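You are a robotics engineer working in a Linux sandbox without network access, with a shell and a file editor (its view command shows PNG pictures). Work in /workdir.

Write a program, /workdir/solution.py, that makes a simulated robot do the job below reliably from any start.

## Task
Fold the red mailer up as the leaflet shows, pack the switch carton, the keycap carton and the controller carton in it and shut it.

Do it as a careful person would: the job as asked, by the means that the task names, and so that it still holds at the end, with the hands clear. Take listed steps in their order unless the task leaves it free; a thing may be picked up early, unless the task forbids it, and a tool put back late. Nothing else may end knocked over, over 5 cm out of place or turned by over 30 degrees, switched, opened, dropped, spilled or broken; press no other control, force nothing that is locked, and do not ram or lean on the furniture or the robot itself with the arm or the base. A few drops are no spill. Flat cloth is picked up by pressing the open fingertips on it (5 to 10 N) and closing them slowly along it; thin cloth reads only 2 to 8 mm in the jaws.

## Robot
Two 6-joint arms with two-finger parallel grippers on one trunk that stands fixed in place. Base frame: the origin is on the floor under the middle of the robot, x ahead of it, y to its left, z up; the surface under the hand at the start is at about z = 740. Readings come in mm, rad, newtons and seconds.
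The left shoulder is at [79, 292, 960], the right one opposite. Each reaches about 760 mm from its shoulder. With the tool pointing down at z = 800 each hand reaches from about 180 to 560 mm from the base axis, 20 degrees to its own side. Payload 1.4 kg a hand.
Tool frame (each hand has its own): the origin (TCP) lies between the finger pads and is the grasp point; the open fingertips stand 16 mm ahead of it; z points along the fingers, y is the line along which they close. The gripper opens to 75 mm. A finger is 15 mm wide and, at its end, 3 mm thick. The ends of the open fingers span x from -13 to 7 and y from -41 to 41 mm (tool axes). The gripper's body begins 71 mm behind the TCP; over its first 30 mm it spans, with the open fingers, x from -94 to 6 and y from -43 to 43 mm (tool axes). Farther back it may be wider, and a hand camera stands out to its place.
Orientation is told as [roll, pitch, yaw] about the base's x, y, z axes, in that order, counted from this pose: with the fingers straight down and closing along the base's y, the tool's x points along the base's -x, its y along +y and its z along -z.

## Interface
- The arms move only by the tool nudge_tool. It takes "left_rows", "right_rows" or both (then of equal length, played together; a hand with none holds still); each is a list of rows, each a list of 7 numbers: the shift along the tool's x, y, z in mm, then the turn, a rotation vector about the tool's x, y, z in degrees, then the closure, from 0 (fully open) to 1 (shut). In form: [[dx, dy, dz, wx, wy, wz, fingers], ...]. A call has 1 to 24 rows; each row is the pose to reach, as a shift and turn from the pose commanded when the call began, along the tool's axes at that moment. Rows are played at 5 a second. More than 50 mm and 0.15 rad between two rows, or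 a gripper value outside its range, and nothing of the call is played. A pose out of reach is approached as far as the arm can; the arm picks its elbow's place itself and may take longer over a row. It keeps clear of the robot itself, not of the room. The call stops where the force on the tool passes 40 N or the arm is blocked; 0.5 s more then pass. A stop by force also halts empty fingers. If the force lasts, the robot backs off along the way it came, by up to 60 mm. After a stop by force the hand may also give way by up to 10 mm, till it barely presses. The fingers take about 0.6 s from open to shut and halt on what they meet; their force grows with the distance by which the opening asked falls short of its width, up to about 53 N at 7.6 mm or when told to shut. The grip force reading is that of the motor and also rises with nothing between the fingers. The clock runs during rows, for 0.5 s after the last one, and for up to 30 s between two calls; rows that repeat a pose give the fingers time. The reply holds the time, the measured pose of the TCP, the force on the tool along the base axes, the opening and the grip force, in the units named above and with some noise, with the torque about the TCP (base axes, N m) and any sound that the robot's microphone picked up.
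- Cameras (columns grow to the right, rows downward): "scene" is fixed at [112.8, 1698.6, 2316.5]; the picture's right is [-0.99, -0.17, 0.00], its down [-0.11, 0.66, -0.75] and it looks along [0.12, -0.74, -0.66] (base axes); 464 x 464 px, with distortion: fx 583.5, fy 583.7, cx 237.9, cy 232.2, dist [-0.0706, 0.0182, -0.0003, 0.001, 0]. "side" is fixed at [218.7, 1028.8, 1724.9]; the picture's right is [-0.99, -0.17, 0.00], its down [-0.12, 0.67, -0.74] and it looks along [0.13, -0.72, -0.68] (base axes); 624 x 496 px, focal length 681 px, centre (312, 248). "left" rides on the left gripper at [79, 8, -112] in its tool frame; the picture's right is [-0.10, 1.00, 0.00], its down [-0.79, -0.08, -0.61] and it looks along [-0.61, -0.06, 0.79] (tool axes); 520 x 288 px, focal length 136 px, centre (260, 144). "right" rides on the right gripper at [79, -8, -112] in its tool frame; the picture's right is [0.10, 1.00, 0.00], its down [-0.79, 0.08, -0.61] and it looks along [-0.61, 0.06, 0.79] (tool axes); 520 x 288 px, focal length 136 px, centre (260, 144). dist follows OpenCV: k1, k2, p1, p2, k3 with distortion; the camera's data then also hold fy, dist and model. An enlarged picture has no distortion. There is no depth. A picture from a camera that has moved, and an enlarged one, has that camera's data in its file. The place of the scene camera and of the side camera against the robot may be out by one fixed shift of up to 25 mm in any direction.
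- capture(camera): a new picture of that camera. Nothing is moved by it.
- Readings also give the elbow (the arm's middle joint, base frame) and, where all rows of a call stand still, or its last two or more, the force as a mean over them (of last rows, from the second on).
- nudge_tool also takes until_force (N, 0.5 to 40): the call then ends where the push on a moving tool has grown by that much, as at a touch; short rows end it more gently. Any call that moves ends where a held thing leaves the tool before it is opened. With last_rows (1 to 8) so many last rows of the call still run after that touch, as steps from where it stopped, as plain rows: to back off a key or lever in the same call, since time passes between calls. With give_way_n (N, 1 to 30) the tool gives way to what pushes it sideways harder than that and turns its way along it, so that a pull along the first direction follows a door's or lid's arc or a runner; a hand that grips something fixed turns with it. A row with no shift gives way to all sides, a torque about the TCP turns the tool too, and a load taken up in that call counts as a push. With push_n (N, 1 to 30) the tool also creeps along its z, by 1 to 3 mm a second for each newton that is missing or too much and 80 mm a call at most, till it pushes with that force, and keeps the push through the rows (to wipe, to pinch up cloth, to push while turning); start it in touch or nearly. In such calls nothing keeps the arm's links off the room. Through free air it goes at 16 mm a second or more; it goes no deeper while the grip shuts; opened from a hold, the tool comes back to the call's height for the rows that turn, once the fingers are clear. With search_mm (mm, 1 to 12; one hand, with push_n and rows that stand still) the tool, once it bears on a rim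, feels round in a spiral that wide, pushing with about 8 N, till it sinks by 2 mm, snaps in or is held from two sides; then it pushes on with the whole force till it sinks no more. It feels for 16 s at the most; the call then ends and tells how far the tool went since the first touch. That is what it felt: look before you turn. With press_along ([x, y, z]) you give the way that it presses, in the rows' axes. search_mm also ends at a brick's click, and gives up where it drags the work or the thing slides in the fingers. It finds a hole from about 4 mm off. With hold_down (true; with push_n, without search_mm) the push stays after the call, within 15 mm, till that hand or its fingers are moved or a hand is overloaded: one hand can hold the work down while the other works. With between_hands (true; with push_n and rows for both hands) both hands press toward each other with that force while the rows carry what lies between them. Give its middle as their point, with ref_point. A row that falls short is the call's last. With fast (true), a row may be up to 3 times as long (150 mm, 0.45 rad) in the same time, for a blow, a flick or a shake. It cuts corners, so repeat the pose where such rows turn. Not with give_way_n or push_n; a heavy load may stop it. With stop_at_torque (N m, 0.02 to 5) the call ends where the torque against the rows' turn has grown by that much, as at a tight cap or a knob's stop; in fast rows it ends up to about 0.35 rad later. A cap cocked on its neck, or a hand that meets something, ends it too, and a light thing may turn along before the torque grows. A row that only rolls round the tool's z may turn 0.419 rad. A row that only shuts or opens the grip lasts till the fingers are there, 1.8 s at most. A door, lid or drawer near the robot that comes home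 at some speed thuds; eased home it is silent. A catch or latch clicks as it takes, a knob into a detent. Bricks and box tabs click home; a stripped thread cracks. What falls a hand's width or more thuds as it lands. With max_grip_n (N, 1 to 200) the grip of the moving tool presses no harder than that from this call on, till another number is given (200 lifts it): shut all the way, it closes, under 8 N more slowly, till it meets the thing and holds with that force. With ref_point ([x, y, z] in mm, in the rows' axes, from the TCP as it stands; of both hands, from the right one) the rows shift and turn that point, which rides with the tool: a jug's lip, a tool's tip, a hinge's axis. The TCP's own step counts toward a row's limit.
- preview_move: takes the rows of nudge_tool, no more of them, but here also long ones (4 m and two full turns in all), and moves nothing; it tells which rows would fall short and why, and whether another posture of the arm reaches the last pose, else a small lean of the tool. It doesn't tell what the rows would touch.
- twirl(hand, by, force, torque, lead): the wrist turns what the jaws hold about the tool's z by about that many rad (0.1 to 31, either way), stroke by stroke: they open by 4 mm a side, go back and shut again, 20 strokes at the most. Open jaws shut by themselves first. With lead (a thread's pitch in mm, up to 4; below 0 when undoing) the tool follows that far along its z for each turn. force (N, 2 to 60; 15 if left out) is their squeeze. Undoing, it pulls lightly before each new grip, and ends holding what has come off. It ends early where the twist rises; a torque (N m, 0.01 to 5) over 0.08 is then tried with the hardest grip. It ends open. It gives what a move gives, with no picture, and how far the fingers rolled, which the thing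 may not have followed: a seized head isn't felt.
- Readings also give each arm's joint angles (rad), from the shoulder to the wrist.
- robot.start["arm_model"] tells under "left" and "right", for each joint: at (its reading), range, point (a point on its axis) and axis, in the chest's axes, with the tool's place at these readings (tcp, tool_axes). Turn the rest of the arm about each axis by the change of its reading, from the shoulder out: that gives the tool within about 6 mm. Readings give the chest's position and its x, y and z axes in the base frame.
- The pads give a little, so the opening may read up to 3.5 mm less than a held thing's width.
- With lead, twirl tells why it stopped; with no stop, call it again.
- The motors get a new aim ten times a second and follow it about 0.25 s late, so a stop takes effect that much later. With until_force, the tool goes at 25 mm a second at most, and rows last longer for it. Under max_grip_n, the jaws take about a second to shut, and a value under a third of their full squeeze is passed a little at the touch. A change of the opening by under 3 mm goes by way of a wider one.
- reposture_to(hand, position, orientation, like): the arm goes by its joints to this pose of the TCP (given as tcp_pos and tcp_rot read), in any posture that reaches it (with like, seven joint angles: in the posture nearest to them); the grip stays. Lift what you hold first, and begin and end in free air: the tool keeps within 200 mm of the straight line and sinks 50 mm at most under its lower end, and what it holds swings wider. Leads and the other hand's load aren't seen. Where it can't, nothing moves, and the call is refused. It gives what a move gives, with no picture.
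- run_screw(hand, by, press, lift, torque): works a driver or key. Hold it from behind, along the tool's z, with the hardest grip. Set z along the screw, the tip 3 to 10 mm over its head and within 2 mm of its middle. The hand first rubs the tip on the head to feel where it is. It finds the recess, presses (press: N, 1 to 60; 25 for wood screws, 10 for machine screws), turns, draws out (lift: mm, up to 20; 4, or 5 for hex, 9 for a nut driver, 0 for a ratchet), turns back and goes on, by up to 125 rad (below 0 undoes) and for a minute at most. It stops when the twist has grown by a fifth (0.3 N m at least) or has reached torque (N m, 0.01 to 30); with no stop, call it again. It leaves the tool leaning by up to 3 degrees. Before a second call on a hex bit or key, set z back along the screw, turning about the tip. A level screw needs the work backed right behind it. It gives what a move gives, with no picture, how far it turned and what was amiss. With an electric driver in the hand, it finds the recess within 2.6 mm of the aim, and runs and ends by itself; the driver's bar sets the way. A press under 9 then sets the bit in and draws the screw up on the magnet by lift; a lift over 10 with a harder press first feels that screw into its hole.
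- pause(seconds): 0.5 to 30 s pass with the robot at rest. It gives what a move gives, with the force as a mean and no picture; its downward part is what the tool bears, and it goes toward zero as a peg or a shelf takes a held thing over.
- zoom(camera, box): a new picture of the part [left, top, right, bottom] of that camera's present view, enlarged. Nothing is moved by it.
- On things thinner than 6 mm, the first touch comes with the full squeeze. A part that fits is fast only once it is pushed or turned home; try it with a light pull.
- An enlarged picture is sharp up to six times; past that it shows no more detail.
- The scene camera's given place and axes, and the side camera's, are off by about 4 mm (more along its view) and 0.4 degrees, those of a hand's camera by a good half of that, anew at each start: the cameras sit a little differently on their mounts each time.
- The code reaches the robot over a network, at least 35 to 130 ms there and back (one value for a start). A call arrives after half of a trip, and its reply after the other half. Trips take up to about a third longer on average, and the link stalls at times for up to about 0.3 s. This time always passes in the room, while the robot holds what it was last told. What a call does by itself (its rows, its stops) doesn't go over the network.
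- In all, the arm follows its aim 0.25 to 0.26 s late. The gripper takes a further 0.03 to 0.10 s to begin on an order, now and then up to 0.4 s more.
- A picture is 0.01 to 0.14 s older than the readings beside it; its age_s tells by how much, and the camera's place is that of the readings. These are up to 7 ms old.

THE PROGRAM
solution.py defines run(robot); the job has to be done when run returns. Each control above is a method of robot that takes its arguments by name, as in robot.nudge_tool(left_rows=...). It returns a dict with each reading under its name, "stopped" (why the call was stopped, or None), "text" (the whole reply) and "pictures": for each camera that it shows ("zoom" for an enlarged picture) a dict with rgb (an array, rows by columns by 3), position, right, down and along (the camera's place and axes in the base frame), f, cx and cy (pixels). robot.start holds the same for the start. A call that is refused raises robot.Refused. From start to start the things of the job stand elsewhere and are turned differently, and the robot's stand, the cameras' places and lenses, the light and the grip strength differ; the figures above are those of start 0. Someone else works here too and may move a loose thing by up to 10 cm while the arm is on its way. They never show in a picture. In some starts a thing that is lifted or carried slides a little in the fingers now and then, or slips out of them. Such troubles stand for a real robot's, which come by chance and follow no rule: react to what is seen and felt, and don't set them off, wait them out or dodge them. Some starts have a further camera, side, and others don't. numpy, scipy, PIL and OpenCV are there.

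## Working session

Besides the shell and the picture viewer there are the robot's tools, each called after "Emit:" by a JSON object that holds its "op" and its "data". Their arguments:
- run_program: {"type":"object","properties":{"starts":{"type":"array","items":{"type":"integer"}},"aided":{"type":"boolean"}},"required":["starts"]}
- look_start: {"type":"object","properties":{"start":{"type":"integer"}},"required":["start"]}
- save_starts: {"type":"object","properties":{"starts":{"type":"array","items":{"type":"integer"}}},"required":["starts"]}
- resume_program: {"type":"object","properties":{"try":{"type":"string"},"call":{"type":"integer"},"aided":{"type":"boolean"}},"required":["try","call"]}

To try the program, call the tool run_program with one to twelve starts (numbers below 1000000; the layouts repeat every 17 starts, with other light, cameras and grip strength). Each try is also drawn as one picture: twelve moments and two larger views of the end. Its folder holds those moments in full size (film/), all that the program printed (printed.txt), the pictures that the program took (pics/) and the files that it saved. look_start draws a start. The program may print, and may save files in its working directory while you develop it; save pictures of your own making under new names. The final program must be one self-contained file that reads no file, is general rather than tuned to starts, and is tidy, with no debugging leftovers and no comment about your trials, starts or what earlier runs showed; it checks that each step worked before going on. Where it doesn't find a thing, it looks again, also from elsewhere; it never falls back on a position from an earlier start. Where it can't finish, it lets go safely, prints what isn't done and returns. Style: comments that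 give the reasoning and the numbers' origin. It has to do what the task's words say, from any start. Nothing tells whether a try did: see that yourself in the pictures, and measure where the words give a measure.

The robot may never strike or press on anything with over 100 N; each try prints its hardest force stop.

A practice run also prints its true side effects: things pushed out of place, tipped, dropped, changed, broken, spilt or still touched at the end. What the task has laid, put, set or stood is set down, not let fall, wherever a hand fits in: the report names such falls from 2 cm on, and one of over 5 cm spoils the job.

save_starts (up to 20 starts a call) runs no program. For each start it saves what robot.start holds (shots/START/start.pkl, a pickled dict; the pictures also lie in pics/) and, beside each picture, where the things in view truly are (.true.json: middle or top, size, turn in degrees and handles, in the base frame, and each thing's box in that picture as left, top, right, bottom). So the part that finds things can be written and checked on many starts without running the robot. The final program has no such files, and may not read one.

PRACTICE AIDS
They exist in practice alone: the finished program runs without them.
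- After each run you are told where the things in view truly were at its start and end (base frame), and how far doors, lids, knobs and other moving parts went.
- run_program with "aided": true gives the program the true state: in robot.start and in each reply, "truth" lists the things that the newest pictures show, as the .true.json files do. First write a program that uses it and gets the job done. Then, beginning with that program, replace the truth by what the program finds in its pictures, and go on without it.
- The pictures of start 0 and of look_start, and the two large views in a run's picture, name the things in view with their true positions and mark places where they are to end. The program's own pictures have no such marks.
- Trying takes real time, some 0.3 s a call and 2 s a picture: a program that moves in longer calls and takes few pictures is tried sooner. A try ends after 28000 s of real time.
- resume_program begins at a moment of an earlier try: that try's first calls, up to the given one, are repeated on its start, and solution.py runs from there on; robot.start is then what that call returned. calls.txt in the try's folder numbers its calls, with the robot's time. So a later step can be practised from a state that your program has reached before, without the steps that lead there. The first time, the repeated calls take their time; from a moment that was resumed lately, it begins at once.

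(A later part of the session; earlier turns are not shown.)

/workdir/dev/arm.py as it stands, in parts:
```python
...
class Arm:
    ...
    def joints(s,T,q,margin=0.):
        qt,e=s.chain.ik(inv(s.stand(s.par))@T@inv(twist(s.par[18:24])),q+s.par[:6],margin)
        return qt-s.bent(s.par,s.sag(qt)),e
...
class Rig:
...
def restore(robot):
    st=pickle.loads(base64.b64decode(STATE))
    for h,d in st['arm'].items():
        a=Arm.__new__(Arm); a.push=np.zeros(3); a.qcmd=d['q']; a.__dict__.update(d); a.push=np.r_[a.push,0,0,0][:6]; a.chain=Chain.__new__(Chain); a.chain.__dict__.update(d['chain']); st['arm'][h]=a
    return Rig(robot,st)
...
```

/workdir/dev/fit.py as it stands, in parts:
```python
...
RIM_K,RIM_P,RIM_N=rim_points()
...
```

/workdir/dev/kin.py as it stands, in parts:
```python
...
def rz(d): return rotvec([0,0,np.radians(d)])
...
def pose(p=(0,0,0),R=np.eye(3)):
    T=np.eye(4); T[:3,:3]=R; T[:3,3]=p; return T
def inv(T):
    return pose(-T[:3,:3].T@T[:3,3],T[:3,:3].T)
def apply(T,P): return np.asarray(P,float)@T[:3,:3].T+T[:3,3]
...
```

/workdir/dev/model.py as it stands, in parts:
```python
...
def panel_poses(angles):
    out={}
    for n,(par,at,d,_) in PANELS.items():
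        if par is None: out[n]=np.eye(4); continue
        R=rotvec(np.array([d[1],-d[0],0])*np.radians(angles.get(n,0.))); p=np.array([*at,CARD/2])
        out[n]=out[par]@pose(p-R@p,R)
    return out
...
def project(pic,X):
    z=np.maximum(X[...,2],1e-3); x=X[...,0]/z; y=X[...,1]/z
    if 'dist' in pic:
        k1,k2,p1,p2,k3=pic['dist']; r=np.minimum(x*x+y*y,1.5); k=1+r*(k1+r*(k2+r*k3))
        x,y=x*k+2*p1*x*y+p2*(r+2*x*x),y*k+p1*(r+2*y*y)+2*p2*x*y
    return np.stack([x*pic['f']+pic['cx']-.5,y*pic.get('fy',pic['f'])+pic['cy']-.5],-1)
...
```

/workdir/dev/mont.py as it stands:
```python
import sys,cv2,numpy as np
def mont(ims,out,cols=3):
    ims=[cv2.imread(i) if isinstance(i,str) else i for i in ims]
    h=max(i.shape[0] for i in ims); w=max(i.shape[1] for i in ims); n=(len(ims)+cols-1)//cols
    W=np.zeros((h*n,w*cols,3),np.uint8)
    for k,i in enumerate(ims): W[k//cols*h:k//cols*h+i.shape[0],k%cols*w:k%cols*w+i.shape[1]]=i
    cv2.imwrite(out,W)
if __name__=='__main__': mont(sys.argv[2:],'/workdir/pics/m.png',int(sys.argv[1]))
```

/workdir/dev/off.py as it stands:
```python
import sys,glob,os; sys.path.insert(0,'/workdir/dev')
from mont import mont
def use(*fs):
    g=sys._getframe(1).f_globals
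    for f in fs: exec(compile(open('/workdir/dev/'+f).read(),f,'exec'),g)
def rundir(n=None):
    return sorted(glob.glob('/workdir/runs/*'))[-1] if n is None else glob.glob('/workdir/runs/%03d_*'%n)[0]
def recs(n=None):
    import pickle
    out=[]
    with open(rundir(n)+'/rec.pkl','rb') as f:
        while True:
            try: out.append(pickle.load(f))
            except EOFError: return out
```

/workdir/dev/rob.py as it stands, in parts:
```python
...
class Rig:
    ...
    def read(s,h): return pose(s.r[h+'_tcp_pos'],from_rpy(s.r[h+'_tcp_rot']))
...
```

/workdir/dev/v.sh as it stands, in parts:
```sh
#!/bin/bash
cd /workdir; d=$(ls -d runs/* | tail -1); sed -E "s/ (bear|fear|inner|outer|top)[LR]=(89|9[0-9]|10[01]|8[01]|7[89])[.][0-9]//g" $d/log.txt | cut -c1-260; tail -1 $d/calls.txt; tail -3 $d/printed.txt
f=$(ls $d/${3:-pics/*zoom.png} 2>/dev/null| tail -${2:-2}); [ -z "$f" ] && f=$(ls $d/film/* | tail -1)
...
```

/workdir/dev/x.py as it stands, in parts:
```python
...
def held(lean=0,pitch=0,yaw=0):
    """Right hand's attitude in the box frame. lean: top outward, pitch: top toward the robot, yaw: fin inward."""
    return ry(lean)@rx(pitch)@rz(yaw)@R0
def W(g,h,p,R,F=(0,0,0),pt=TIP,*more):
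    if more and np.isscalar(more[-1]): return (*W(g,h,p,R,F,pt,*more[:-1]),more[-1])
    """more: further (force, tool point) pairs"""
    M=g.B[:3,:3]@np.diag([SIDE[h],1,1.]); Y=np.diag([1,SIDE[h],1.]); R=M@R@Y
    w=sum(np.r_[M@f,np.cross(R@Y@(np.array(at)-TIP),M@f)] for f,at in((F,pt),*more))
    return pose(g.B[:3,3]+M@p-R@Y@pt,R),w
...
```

View /workdir/pics/m.png

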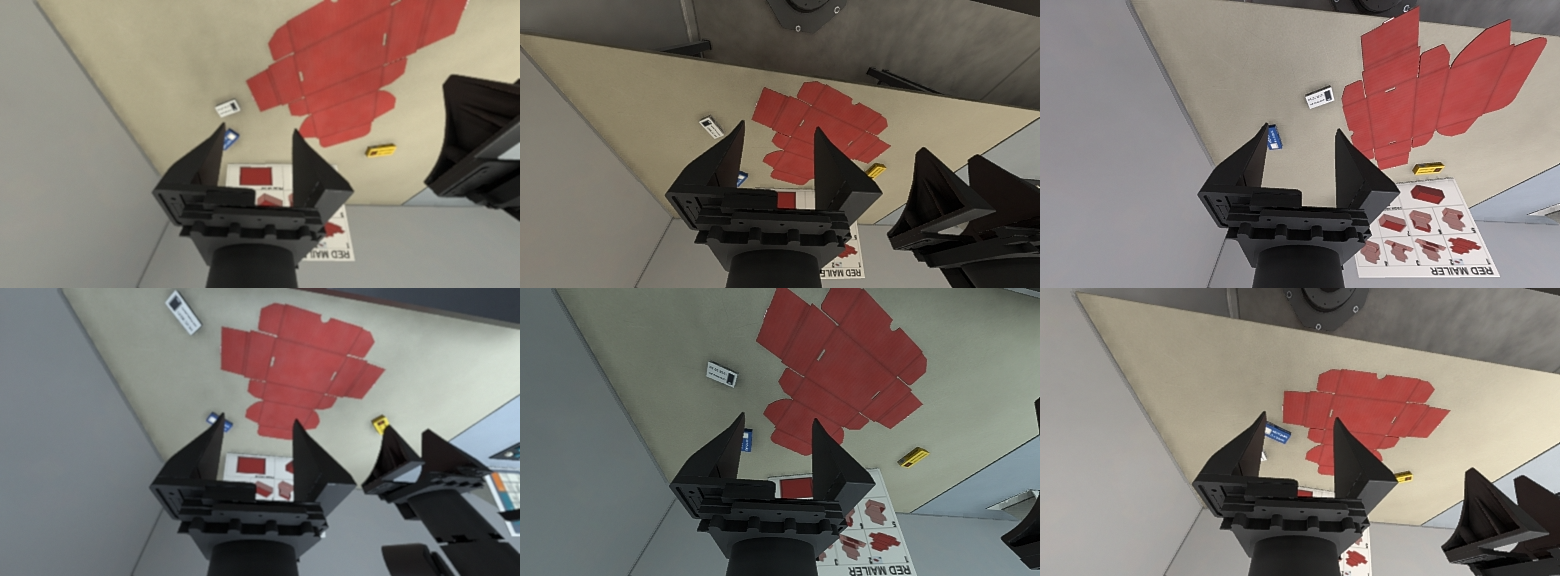

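```bash
cd /workdir; for n in 043 044 045 058 060; do echo "== $n"; f=$(ls runs/${n}_*/solution.py 2>/dev/null); [ -n "$f" ] && awk '/^def run\(robot\)/{c++} c==1' $f | grep -v '^_run' | cut -c1-250 | head -12; sed -E "s/ (bear|fear|inner|outer|top)[LR]=(89|9[0-9]|10[01]|8[01]|7[89])[.][0-9]//g" runs/${n}_*/log.txt | cut -c1-190 | tail -19; done
```

```text
== 043
def run(robot):
    g=restore(robot)
    drag(g,pose([425,0,TABLE],rz(-90))); looks(g,front=5,back=5,lid=3,wingR=5); g.save('B')
    fold_front(g); looks(g,front=8,back=5,lid=3); g.save('front')
    fold_back(g); looks(g,front=8,back=8,lid=5,wingR=8); g.save('walls')
    for h in('right','left'):
        fold_ears(g,h); s=h[0].upper(); looks(g,front=8,back=8,lid=3,**{'fear'+s:10,'bear'+s:10}); peek(g,(0,0,30),150)
    g.save('ears')
look r [426.6, 0.8] -91.06 {'front': 25, 'back': 68, 'lid': 3, 'wingR': 13} 205 0.61 0.07 T: bearL=0 bearR=0 wingR=8 | 424 1 742 y-91 t0
== saved B call 102 t 199.8
front140 [45.3, -14.8, 15.8] F [0.2, -0.3, 0.2] back=71 front=41 bearL=0 lid=0 bearR=0 | 424 1 741 y-91 t0
look l [403.7, 1.9] -91.44 {'front': 77, 'back': 71, 'lid': 3} 166 0.4 0.27 T: bearL=0 bearR=0 wingR=8 | 424 1 741 y-91 t0
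look r [399.9, 0.4] -90.66 {'front': 73, 'back': 70, 'lid': 3} 162 0.38 0.23 T: bearL=0 bearR=0 wingR=8 | 424 1 741 y-91 t0
== saved front call 111 t 238.8
back140 [97.0, -67.0, 55.0] F [-0.9, 0.5, -0.8] front=40 bearL=0 topL=1 | 426 1 742 y-90 t0
look l [403.4, 0.2] -91.02 {'front': 68, 'back': 73, 'lid': 1, 'wingR': 13} 174 0.4 0.22 T: bearL=0 topL=1 bearR=0 wingR=7 | 426 1 742 y-90 t0
look r [428.4, -0.1] -90.64 {'front': 40, 'back': 66, 'lid': 1, 'wingR': 13} 189 0.58 0.1 T: bearL=0 topL=1 bearR=0 wingR=7 | 426 1 742 y-90 t0
== saved walls call 120 t 275.7
ear140 [64.9, 35.1, 17.3] F [-0.3, 0.4, 0.6] back=69 front=40 bearL=0 bearR=141 wingR=7 | 426 1 741 y-90 t0
ear140 [62.9, -38.7, 13.5] F [-0.0, -0.2, 0.0] back=69 front=36 bearL=0 bearR=84 fearR=-1 | 426 1 741 y-90 t0
look l [429.8, 1.1] -90.47 {'front': 36, 'back': 68, 'lid': 1, 'fearR': 77, 'bearR': 83} 176 0.55 0.06 T: bearL=0 topL=1 bearR=84 fearR=-1 wingR=7 | 426 1 741 y-90 t0
look r [429.3, -0.1] -90.59 {'front': 36, 'back': 66, 'lid': 1, 'fearR': 76, 'bearR': 83} 175 0.48 0.07 T: bearL=0 topL=1 bearR=84 fearR=-1 wingR=7 | 426 1 741 y-90 t0
ear140 [66.0, 34.0, 15.6] F [-0.5, 0.6, 0.5] back=71 front=36 bearL=142 topL=1 bearR=84 fearR=-1 | 426 1 741 y-90 t0
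ear140 [63.0, -36.7, 14.0] F [-0.1, -0.6, 0.0] back=71 front=35 bearL=85 fearL=-1 bearR=84 fearR=-1 | 426 1 741 y-91 t0
look l [428.8, -0.3] -90.81 {'front': 34, 'back': 70, 'lid': 1, 'fearL': 80, 'bearL': 80} 165 0.46 0.06 T: bearL=85 fearL=-1 bearR=84 fearR=-1 wingR=7 | 426 1 741 y-90 t0
look r [429.6, 0.0] -90.55 {'front': 35, 'back': 71, 'lid': 1, 'fearL': 78, 'bearL': 87} 159 0.45 0.05 T: bearL=85 fearL=-1 bearR=84 fearR=-1 wingR=7 | 426 1 741 y-90 t0
== saved ears call 150 t 373.0
== 044
def run(robot):
    g=restore(robot)
    fold_front(g); looks(g,front=8,back=5,lid=3); g.save('front')
    fold_back(g); looks(g,front=8,back=8,lid=5,wingR=8); g.save('walls')
    for h in('right','left'):
        fold_ears(g,h); s=h[0].upper(); looks(g,front=8,back=8,lid=3,**{'fear'+s:10,'bear'+s:10})
    g.save('ears')
  !! None ['right hand out of reach, approached as far as the arm can: row 5 (row 5: the arm would meet the other arm; short by 11.0 mm and 0.017 rad)']
EXC Stop('short') [476, 468, 430, 369, 217, 202]
== 045
def run(robot):
    g=restore(robot)
    fold_front(g); looks(g,front=8,back=5,lid=3); g.save('front')
    fold_back(g); looks(g,front=8,back=8,lid=5,wingR=8); g.save('walls')
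    for h in('right','left'):
        fold_ears(g,h); s=h[0].upper(); looks(g,front=8,back=8,lid=3,**{'fear'+s:10,'bear'+s:10})
    g.save('ears')
75 err [1.5, 6.1, 1.5] M 191.06 [28.1, -62.9, 44.1] F [0.7, 2.8, 2.3] back=71 front=76 bearL=0 lid=0 bearR=0 | 424 1 741 y-91 t0
85 err [1.9, 11.0, 5.0] M 198.86 [28.4, -47.9, 49.7] F [-0.1, 4.6, 0.6] back=71 front=93 bearL=0 lid=0 bearR=0 | 424 1 741 y-91 t0
95 err [2.0, 10.9, 4.6] M 182.38 [28.5, -40.3, 49.5] F [0.2, 4.3, 0.0] back=71 front=101 bearL=0 lid=0 bearR=0 | 424 1 741 y-91 t0
105 err [2.3, 10.1, 5.3] M 187.26 [28.6, -33.4, 48.9] F [-0.3, 4.2, -1.1] back=71 front=111 bearL=0 lid=0 bearR=0 | 425 1 741 y-91 t0
117 err [4.0, 7.6, 3.6] M 176.95 [30.1, -27.0, 44.0] F [-0.2, 3.6, -2.0] back=71 front=121 bearL=0 lid=0 bearR=0 | 425 1 741 y-91 t0
129 err [3.6, 6.0, 3.7] M 214.64 [29.6, -20.5, 39.2] F [-0.2, 3.3, -3.9] back=71 front=131 bearL=0 lid=0 bearR=0 | 425 1 741 y-91 t0
141 err [3.0, 2.7, 5.2] M 470.26 [28.9, -17.1, 34.4] F [-2.3, 6.9, -8.5] back=71 front=138 bearL=0 fearL=-7 lid=0 bearR=0 fearR=-7 | 425 1 741 y-91 t0
look l [429.4, -0.5] -91.01 {'front': 71, 'back': 70, 'lid': 2} 283 0.67 0.15 T: bearL=0 fearL=0 bearR=0 fearR=0 wingR=8 | 425 1 741 y-91 t0
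look r [429.6, 0.5] -91.45 {'front': 67, 'back': 71, 'lid': 2} 293 0.67 0.16 T: bearL=0 fearL=0 bearR=0 fearR=0 wingR=8 | 425 1 741 y-91 t0
== saved front call 124 t 244.0
back140 [93.3, -47.0, 70.2] F [-0.6, -1.4, -2.5] bearL=-4 fearL=0 topL=0 bearR=-3 fearR=0 wingR=17 | 425 1 741 y-91 t0
look l [428.7, -0.4] -91.13 {'front': 64, 'back': 83, 'lid': 2, 'wingR': 10} 334 0.8 0.16 T: fearL=0 topL=0 bearR=-1 fearR=0 wingR=8 | 424 1 741 y-91 t0
look r [428.9, 0.5] -91.65 {'front': 66, 'back': 83, 'lid': 2, 'wingR': 10} 306 0.7 0.2 T: fearL=0 topL=0 bearR=-1 fearR=0 wingR=8 | 424 1 741 y-91 t0
== saved walls call 133 t 280.9
look l [429.8, 0.8] -91.09 {'front': 63, 'back': 71, 'lid': 2, 'fearR': 81, 'bearR': 83} 289 0.69 0.17 T: front=78 fearL=0 topL=0 bearR=85 fearR=91 wingR=8 | 425 1 741 y-91 t0
look r [428.8, 1.0] -91.5 {'front': 68, 'back': 71, 'lid': 2, 'fearR': 81, 'bearR': 83} 275 0.63 0.18 T: front=78 fearL=0 topL=0 bearR=85 fearR=91 wingR=8 | 425 1 741 y-91 t0
look l [428.2, -0.5] -91.31 {'front': 63, 'back': 71, 'lid': 1, 'fearL': 81, 'bearL': 80} 267 0.65 0.13 T: bearL=84 fearL=88 bearR=85 fearR=91 wingR=8 | 425 1 741 y-91 t0
look r [428.6, -0.3] -91.31 {'front': 63, 'back': 72, 'lid': 1, 'fearL': 70, 'bearL': 86} 271 0.63 0.11 T: bearL=84 fearL=88 bearR=85 fearR=91 wingR=8 | 425 1 741 y-91 t0
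== saved ears call 157 t 377.7
== 058
def run(robot):
    g=restore(robot); g.fold.update(front=83,back=82); go(g,'left',*pin_down(*PIN,20)); seat(g,'right'); go(g,'left',*pin_up(*PIN)); looks(g,front=3,back=8); g.save('seatedR')
    h='left'; go(g,'right',*pin_down(*PIN,20)); lift_side(g,h); g.save('liftedL'); roll_side(g,h); seat(g,h); go(g,'right',*pin_up(*PIN)); looks(g,front=3,back=8); peek(g); g.save('sides')
off [225.1, -8.7, 11.2] F [-0.2, 0.4, 0.1] back=82.6 front=83.0 lid=1.2 wingR=8.4 | 426 0 741 y-91 t0
== saved liftedL call 214 t 467.4
low [78.4, -10.1, 6.0] F [0.3, 0.1, 1.3] back=82.6 front=83.0 bearL=84.5 lid=1.2 | 426 0 741 y-91 t0
shut [91.4, -4.0, 12.1] F [0.1, -0.0, 0.7] back=82.5 front=83.0 bearL=88.7 fearL=88.6 | 427 0 741 y-91 t0
1.8 57.1
10 [89.6, -5.7, 10.8] F [0.4, -0.3, -8.7] back=82.5 front=83.2 | 427 1 741 y-91 t0
2.1 24.1
20 [87.7, -8.7, 8.9] F [0.8, 0.2, -18.4] back=83.0 front=84.0 | 427 1 741 y-91 t0
2.8 22.3
24 [87.0, -8.7, 8.9] F [1.0, 0.5, -22.5] back=83.9 front=84.5 | 427 0 741 y-91 t0
4.0 24.4
0 [90.0, -3.7, 10.2] F [0.1, -0.5, 1.8] back=83.6 front=84.9 | 427 0 741 y-91 t0
2.6 15.1
open [89.8, -3.4, 11.0] F [0.1, -0.4, 1.4] back=83.6 front=84.9 bearL=84.8 | 427 0 741 y-91 t0
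8 [92.9, -17.7, 49.1] F [0.3, -0.4, -3.7] back=83.6 front=85.7 bearL=84.8 fearL=88.2 | 427 1 741 y-91 t0
off [129.6, -50.4, 110.5] F [0.0, 0.1, -0.3] back=83.6 front=85.8 bearL=84.8 fearL=88.4 lid=1.2 wingR=8.4 | 427 1 741 y-91 t0
look l [433.3, -2.9] -90.4 {'front': 83, 'back': 83} 219 0.58 0.27 T: bearL=84.8 fearL=88.4 wingR=8.4 | 427 1 741 y-91 t0
look r [430.0, 6.9] -89.4 {'front': 72, 'back': 82} 145 0.36 0.41 T: bearL=84.8 fearL=88.4 wingR=8.4 | 427 1 741 y-91 t0
== saved sides call 242 t 501.3
== 060
def run(robot):
    g=restore(robot); h='left'; grab_front(g,'right'); under_flap(g,h); g.save('liftedL'); roll_side(g,h); seat(g,h); release_front(g,'right'); looks(g,front=3,back=8); peek(g); g.save('sides')
== saved liftedL call 214 t 463.5
low [72.3, -3.7, 14.2] F [0.3, 0.7, -1.8] back=83.3 front=90.9 innerL=73.7 | 429 -10 741 y-93 t0
shut [80.2, -3.5, 13.9] F [1.5, 0.1, 0.7] front=91.0 innerL=108.9 topL=71.2 | 429 -10 742 y-93 t0
9.4 22.5
10 [80.7, -5.3, 12.9] F [1.3, 0.2, -9.3] front=91.0 innerL=108.8 topL=71.3 | 429 -10 741 y-93 t0
9.2 21.7
20 [80.0, -8.8, 11.6] F [1.3, 0.9, -19.7] front=91.0 innerL=104.8 topL=75.5 | 429 -10 741 y-93 t0
9.2 21.9
  !! None ['heard: click']
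24 [79.0, -9.2, 11.3] F [1.5, 1.0, -23.5] back=83.3 front=91.0 | 429 -10 741 y-93 t0
9.6 25.1
0 [80.6, -3.2, 13.5] F [1.2, 0.0, 0.7] back=83.3 front=91.0 | 429 -10 741 y-93 t0
8.9 21.7
open [85.4, -4.5, 13.0] F [0.7, -0.0, 0.6] front=91.0 | 429 -9 742 y-93 t0
8 [91.7, -11.7, 57.6] F [-0.0, 0.2, -7.0] back=83.3 front=91.0 | 428 -8 741 y-92 t0
off [128.8, -48.6, 110.5] F [0.1, -0.2, 0.1] back=83.3 front=91.0 | 428 -8 742 y-92 t0
look l [433.1, -7.4] -92.19 {'front': 85, 'back': 83} 239 0.62 0.24 T: wingR=8.3 | 427 -7 741 y-93 t0
look r [432.0, -5.3] -93.31 {'front': 86, 'back': 83} 198 0.49 0.28 T: wingR=8.3 | 427 -7 741 y-93 t0
== saved sides call 242 t 497.8
```

```bash
cd /workdir; ls runs/045_start3/look* runs/060_start3/look* | tr '\n' ' '; python3 - <<'E'
import sys; sys.path.insert(0,'/workdir/dev')
from off import *
import cv2
ims=[]
for n,idx in((45,[1,3,7]),(60,[1])):
    L=[r for r in recs(n) if r['kind']=='look']
    for i in idx: ims.append(cv2.resize(L[i]['pic']['rgb'][...,::-1],None,fx=1.7,fy=1.7,interpolation=cv2.INTER_CUBIC))
mont(ims,'/workdir/pics/m.png',2)
E
```

```text
runs/045_start3/look123.png runs/045_start3/look124.png runs/045_start3/look132.png runs/045_start3/look133.png runs/045_start3/look144.png runs/045_start3/look145.png runs/045_start3/look156.png runs/045_start3/look157.png runs/060_start3/look240.png runs/060_start3/look241.png 
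```

View /workdir/pics/m.png

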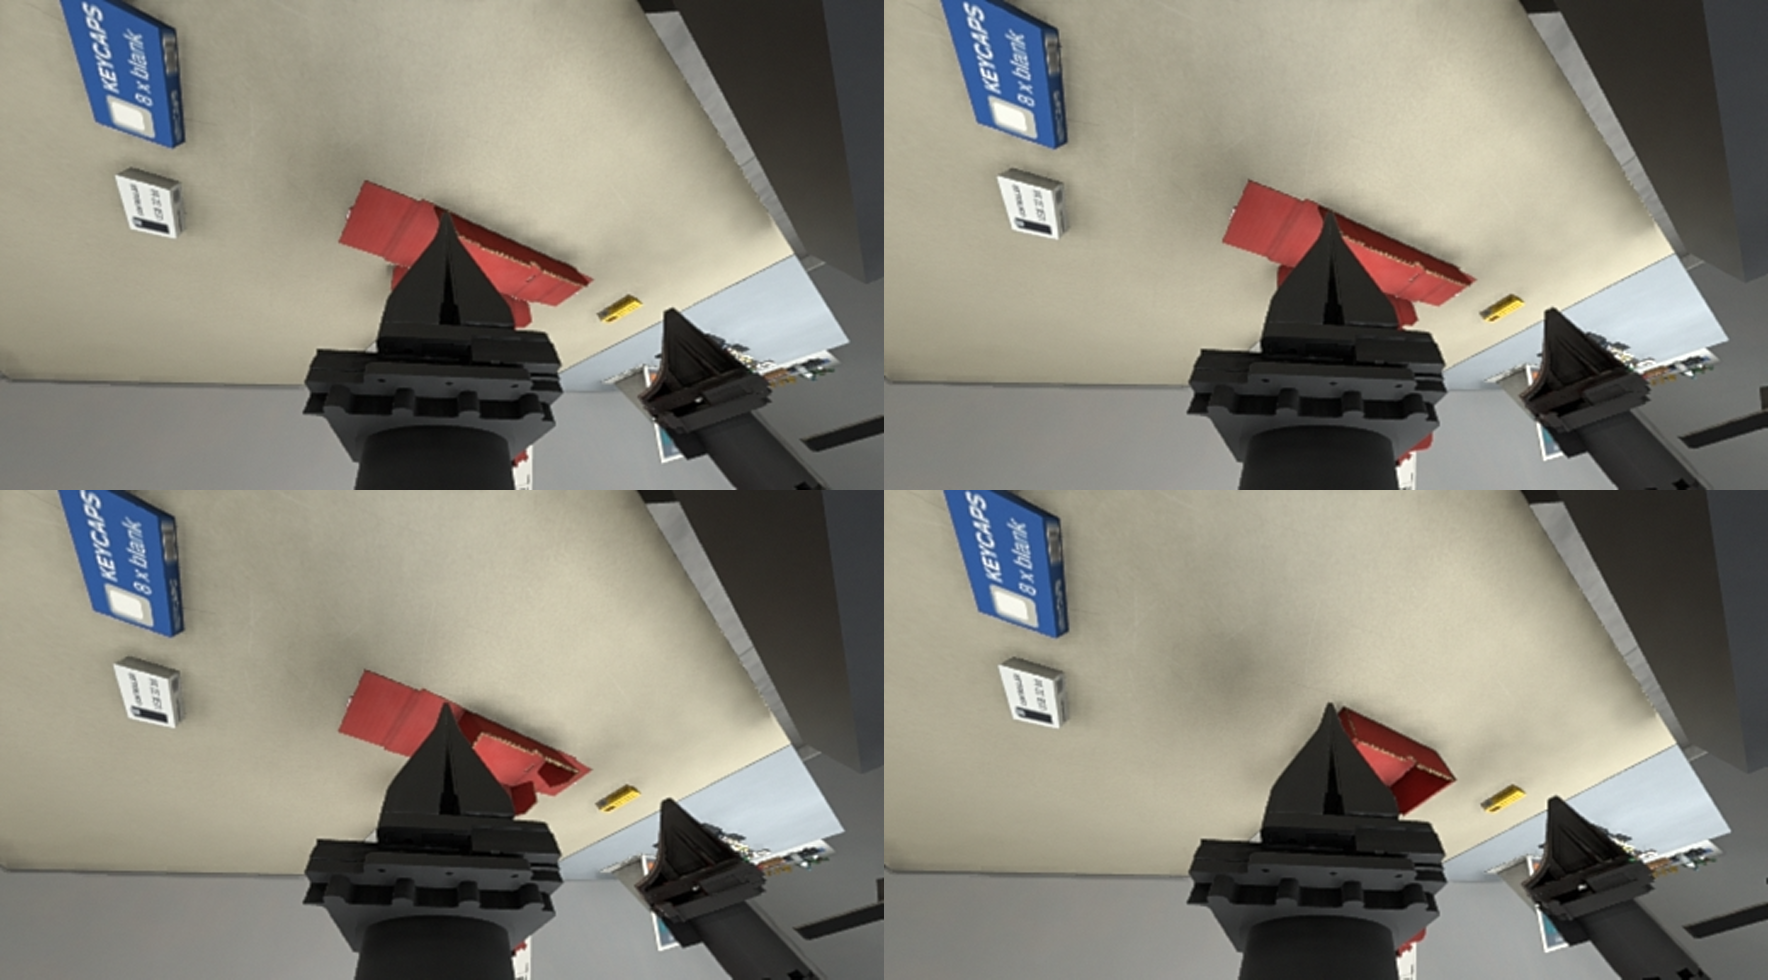

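```bash
cd /workdir/dev; cat > t.py <<'E'
from off import *
import base64,itertools
use('kin.py','model.py','arm.py','fit.py','x.py','steps.py','clr.py','side.py','lid.py')
STATE=base64.b64encode(open(rundir(60)+'/st_sides.pkl','rb').read())
Rig.note=lambda s,r:r
class R_: start={}
g=restore(R_); pic=[r for r in recs(60) if r['kind']=='look'][1]['pic']
dark=(pic['rgb'].max(2)<85); dark[:115]=0; dark[:,352:]=0; dark[:,:170]=0; hand=cv2.dilate(cv2.morphologyEx(dark.astype('u1'),cv2.MORPH_CLOSE,np.ones((9,9),'u1')),np.ones((7,7),'u1'))
S=[(300,dict()),(300,dict(back=37)),(425,dict(back=81)),(425,dict(front=25,back=65)),(425,dict(front=80,back=75,fearR=85,bearR=85,fearL=85,bearL=85)),
 (425,dict(front=90,back=83,fearR=90,bearR=90,fearL=90,bearL=90,outerR=90,topR=80,innerR=100,outerL=90,topL=80,innerL=100))]
P=[]
for x,f in S:
    F=np.array(list(panel_poses(f).values()))[RIM_K]; P.append(np.einsum('nij,nj->ni',F[:,:3,:3],RIM_P)+F[:,:3,3])
res=[]; a=g.arm['right']
for u,v,z,lean,pitch,yaw in itertools.product((190,230,270),(-20,20,60),(130,170,210),(0,15,30,45),(0,15,30),(-40,-20,0,20)):
    sc=[];ok=True
    for (x,f),X in zip(S,P):
        g.B=pose([x,0,740],rz(-90)); T=W(g,'right',(u,v,z),held(lean,pitch,yaw))[0]; Y=apply(inv(T@a.cam)@g.B,X); xy=project(pic,Y)
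        vis=(Y[:,2]>20)&(xy>5).all(1)&(xy<[515,283]).all(1); vis[vis]=hand[xy[vis,1].astype(int),xy[vis,0].astype(int)]==0
        sc.append(vis.mean())
    res.append((np.min(sc)+np.mean(sc)-np.median(Y[:,2])/2000,(u,v,z,lean,pitch,yaw),np.round(sc,2),int(np.median(Y[:,2]))))
res.sort(key=lambda r:-r[0]); n=0
for r in res[:400]:
    u,v,z,lean,pitch,yaw=r[1]; m=[]
    for x in(300,425,450):
        g.B=pose([x,0,740],rz(-90)); q,e=a.joints(W(g,'right',(u,v,z),held(lean,pitch,yaw))[0],a.chain.at); m.append(np.degrees(np.minimum(q-a.chain.rng[:,0],a.chain.rng[:,1]-q)).min())
    if min(m)>12 and n<22: n+=1; print(round(r[0],2),*r[1:],np.round(m))
E
python3 t.py
```

```text
1.79 (270, -20, 170, 0, 15, 0) [0.96 0.94 0.99 0.97 0.99 1.  ] 258 [36. 37. 35.]
1.79 (270, -20, 210, 0, 15, 0) [0.98 0.94 0.99 1.   1.   1.  ] 282 [27. 28. 26.]
1.77 (270, 20, 130, 15, 0, 0) [0.93 0.95 1.   0.99 1.   1.  ] 272 [33. 21. 16.]
1.77 (270, -20, 130, 15, 15, 0) [0.94 0.93 0.98 0.99 0.99 1.  ] 273 [38. 47. 45.]
1.76 (270, 60, 170, 0, 15, 20) [0.92 0.93 0.99 0.97 1.   1.  ] 255 [38. 30. 27.]
1.76 (270, -20, 170, 30, 0, -20) [0.94 0.97 0.99 0.98 1.   1.  ] 327 [22. 16. 13.]
1.75 (270, -20, 130, 0, 0, 0) [0.9  0.97 0.99 0.98 1.   0.99] 245 [33. 25. 22.]
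1.75 (270, 60, 210, 0, 15, 20) [0.95 0.92 0.99 0.99 1.   1.  ] 279 [29. 21. 17.]
1.75 (270, -20, 210, 15, 30, 20) [0.97 0.94 0.96 0.97 0.99 0.99] 328 [40. 49. 49.]
1.75 (230, -20, 170, 0, 15, 0) [0.93 0.92 0.98 0.96 0.97 0.99] 256 [36. 36. 35.]
1.75 (230, -20, 170, 30, 0, -20) [0.93 0.95 1.   0.99 0.99 1.  ] 317 [27. 21. 18.]
1.75 (270, 20, 130, 30, 0, 0) [0.93 0.93 1.   0.99 1.   1.  ] 314 [30. 19. 14.]
1.75 (230, 20, 130, 0, 0, 0) [0.9  0.94 0.97 0.96 0.99 0.98] 219 [32. 19. 14.]
1.75 (270, -20, 130, 30, 0, -20) [0.93 0.96 0.97 0.97 1.   1.  ] 297 [32. 24. 21.]
1.75 (230, -20, 170, 45, 0, -40) [0.93 0.97 1.   0.99 1.   1.  ] 332 [25. 19. 17.]
1.75 (270, -20, 170, 15, 0, -20) [0.93 0.94 0.94 0.94 1.   1.  ] 278 [24. 18. 15.]
1.74 (230, -20, 130, 0, 15, 0) [0.91 0.91 0.97 0.94 0.97 0.99] 231 [41. 45. 43.]
1.74 (270, 20, 210, 0, 30, 20) [0.96 0.92 0.96 0.94 0.99 1.  ] 280 [43. 47. 46.]
1.74 (270, -20, 130, 45, 0, -20) [0.93 0.96 1.   1.   1.   1.  ] 340 [26. 19. 16.]
1.74 (230, -20, 130, 30, 0, -20) [0.92 0.92 0.98 0.96 0.99 1.  ] 286 [37. 29. 26.]
1.74 (270, -20, 170, 0, 0, 0) [0.91 0.96 0.99 0.99 0.99 0.99] 277 [24. 17. 14.]
1.73 (270, -20, 210, 15, 15, 0) [0.95 0.93 0.95 0.97 1.   1.  ] 318 [27. 29. 28.]
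```

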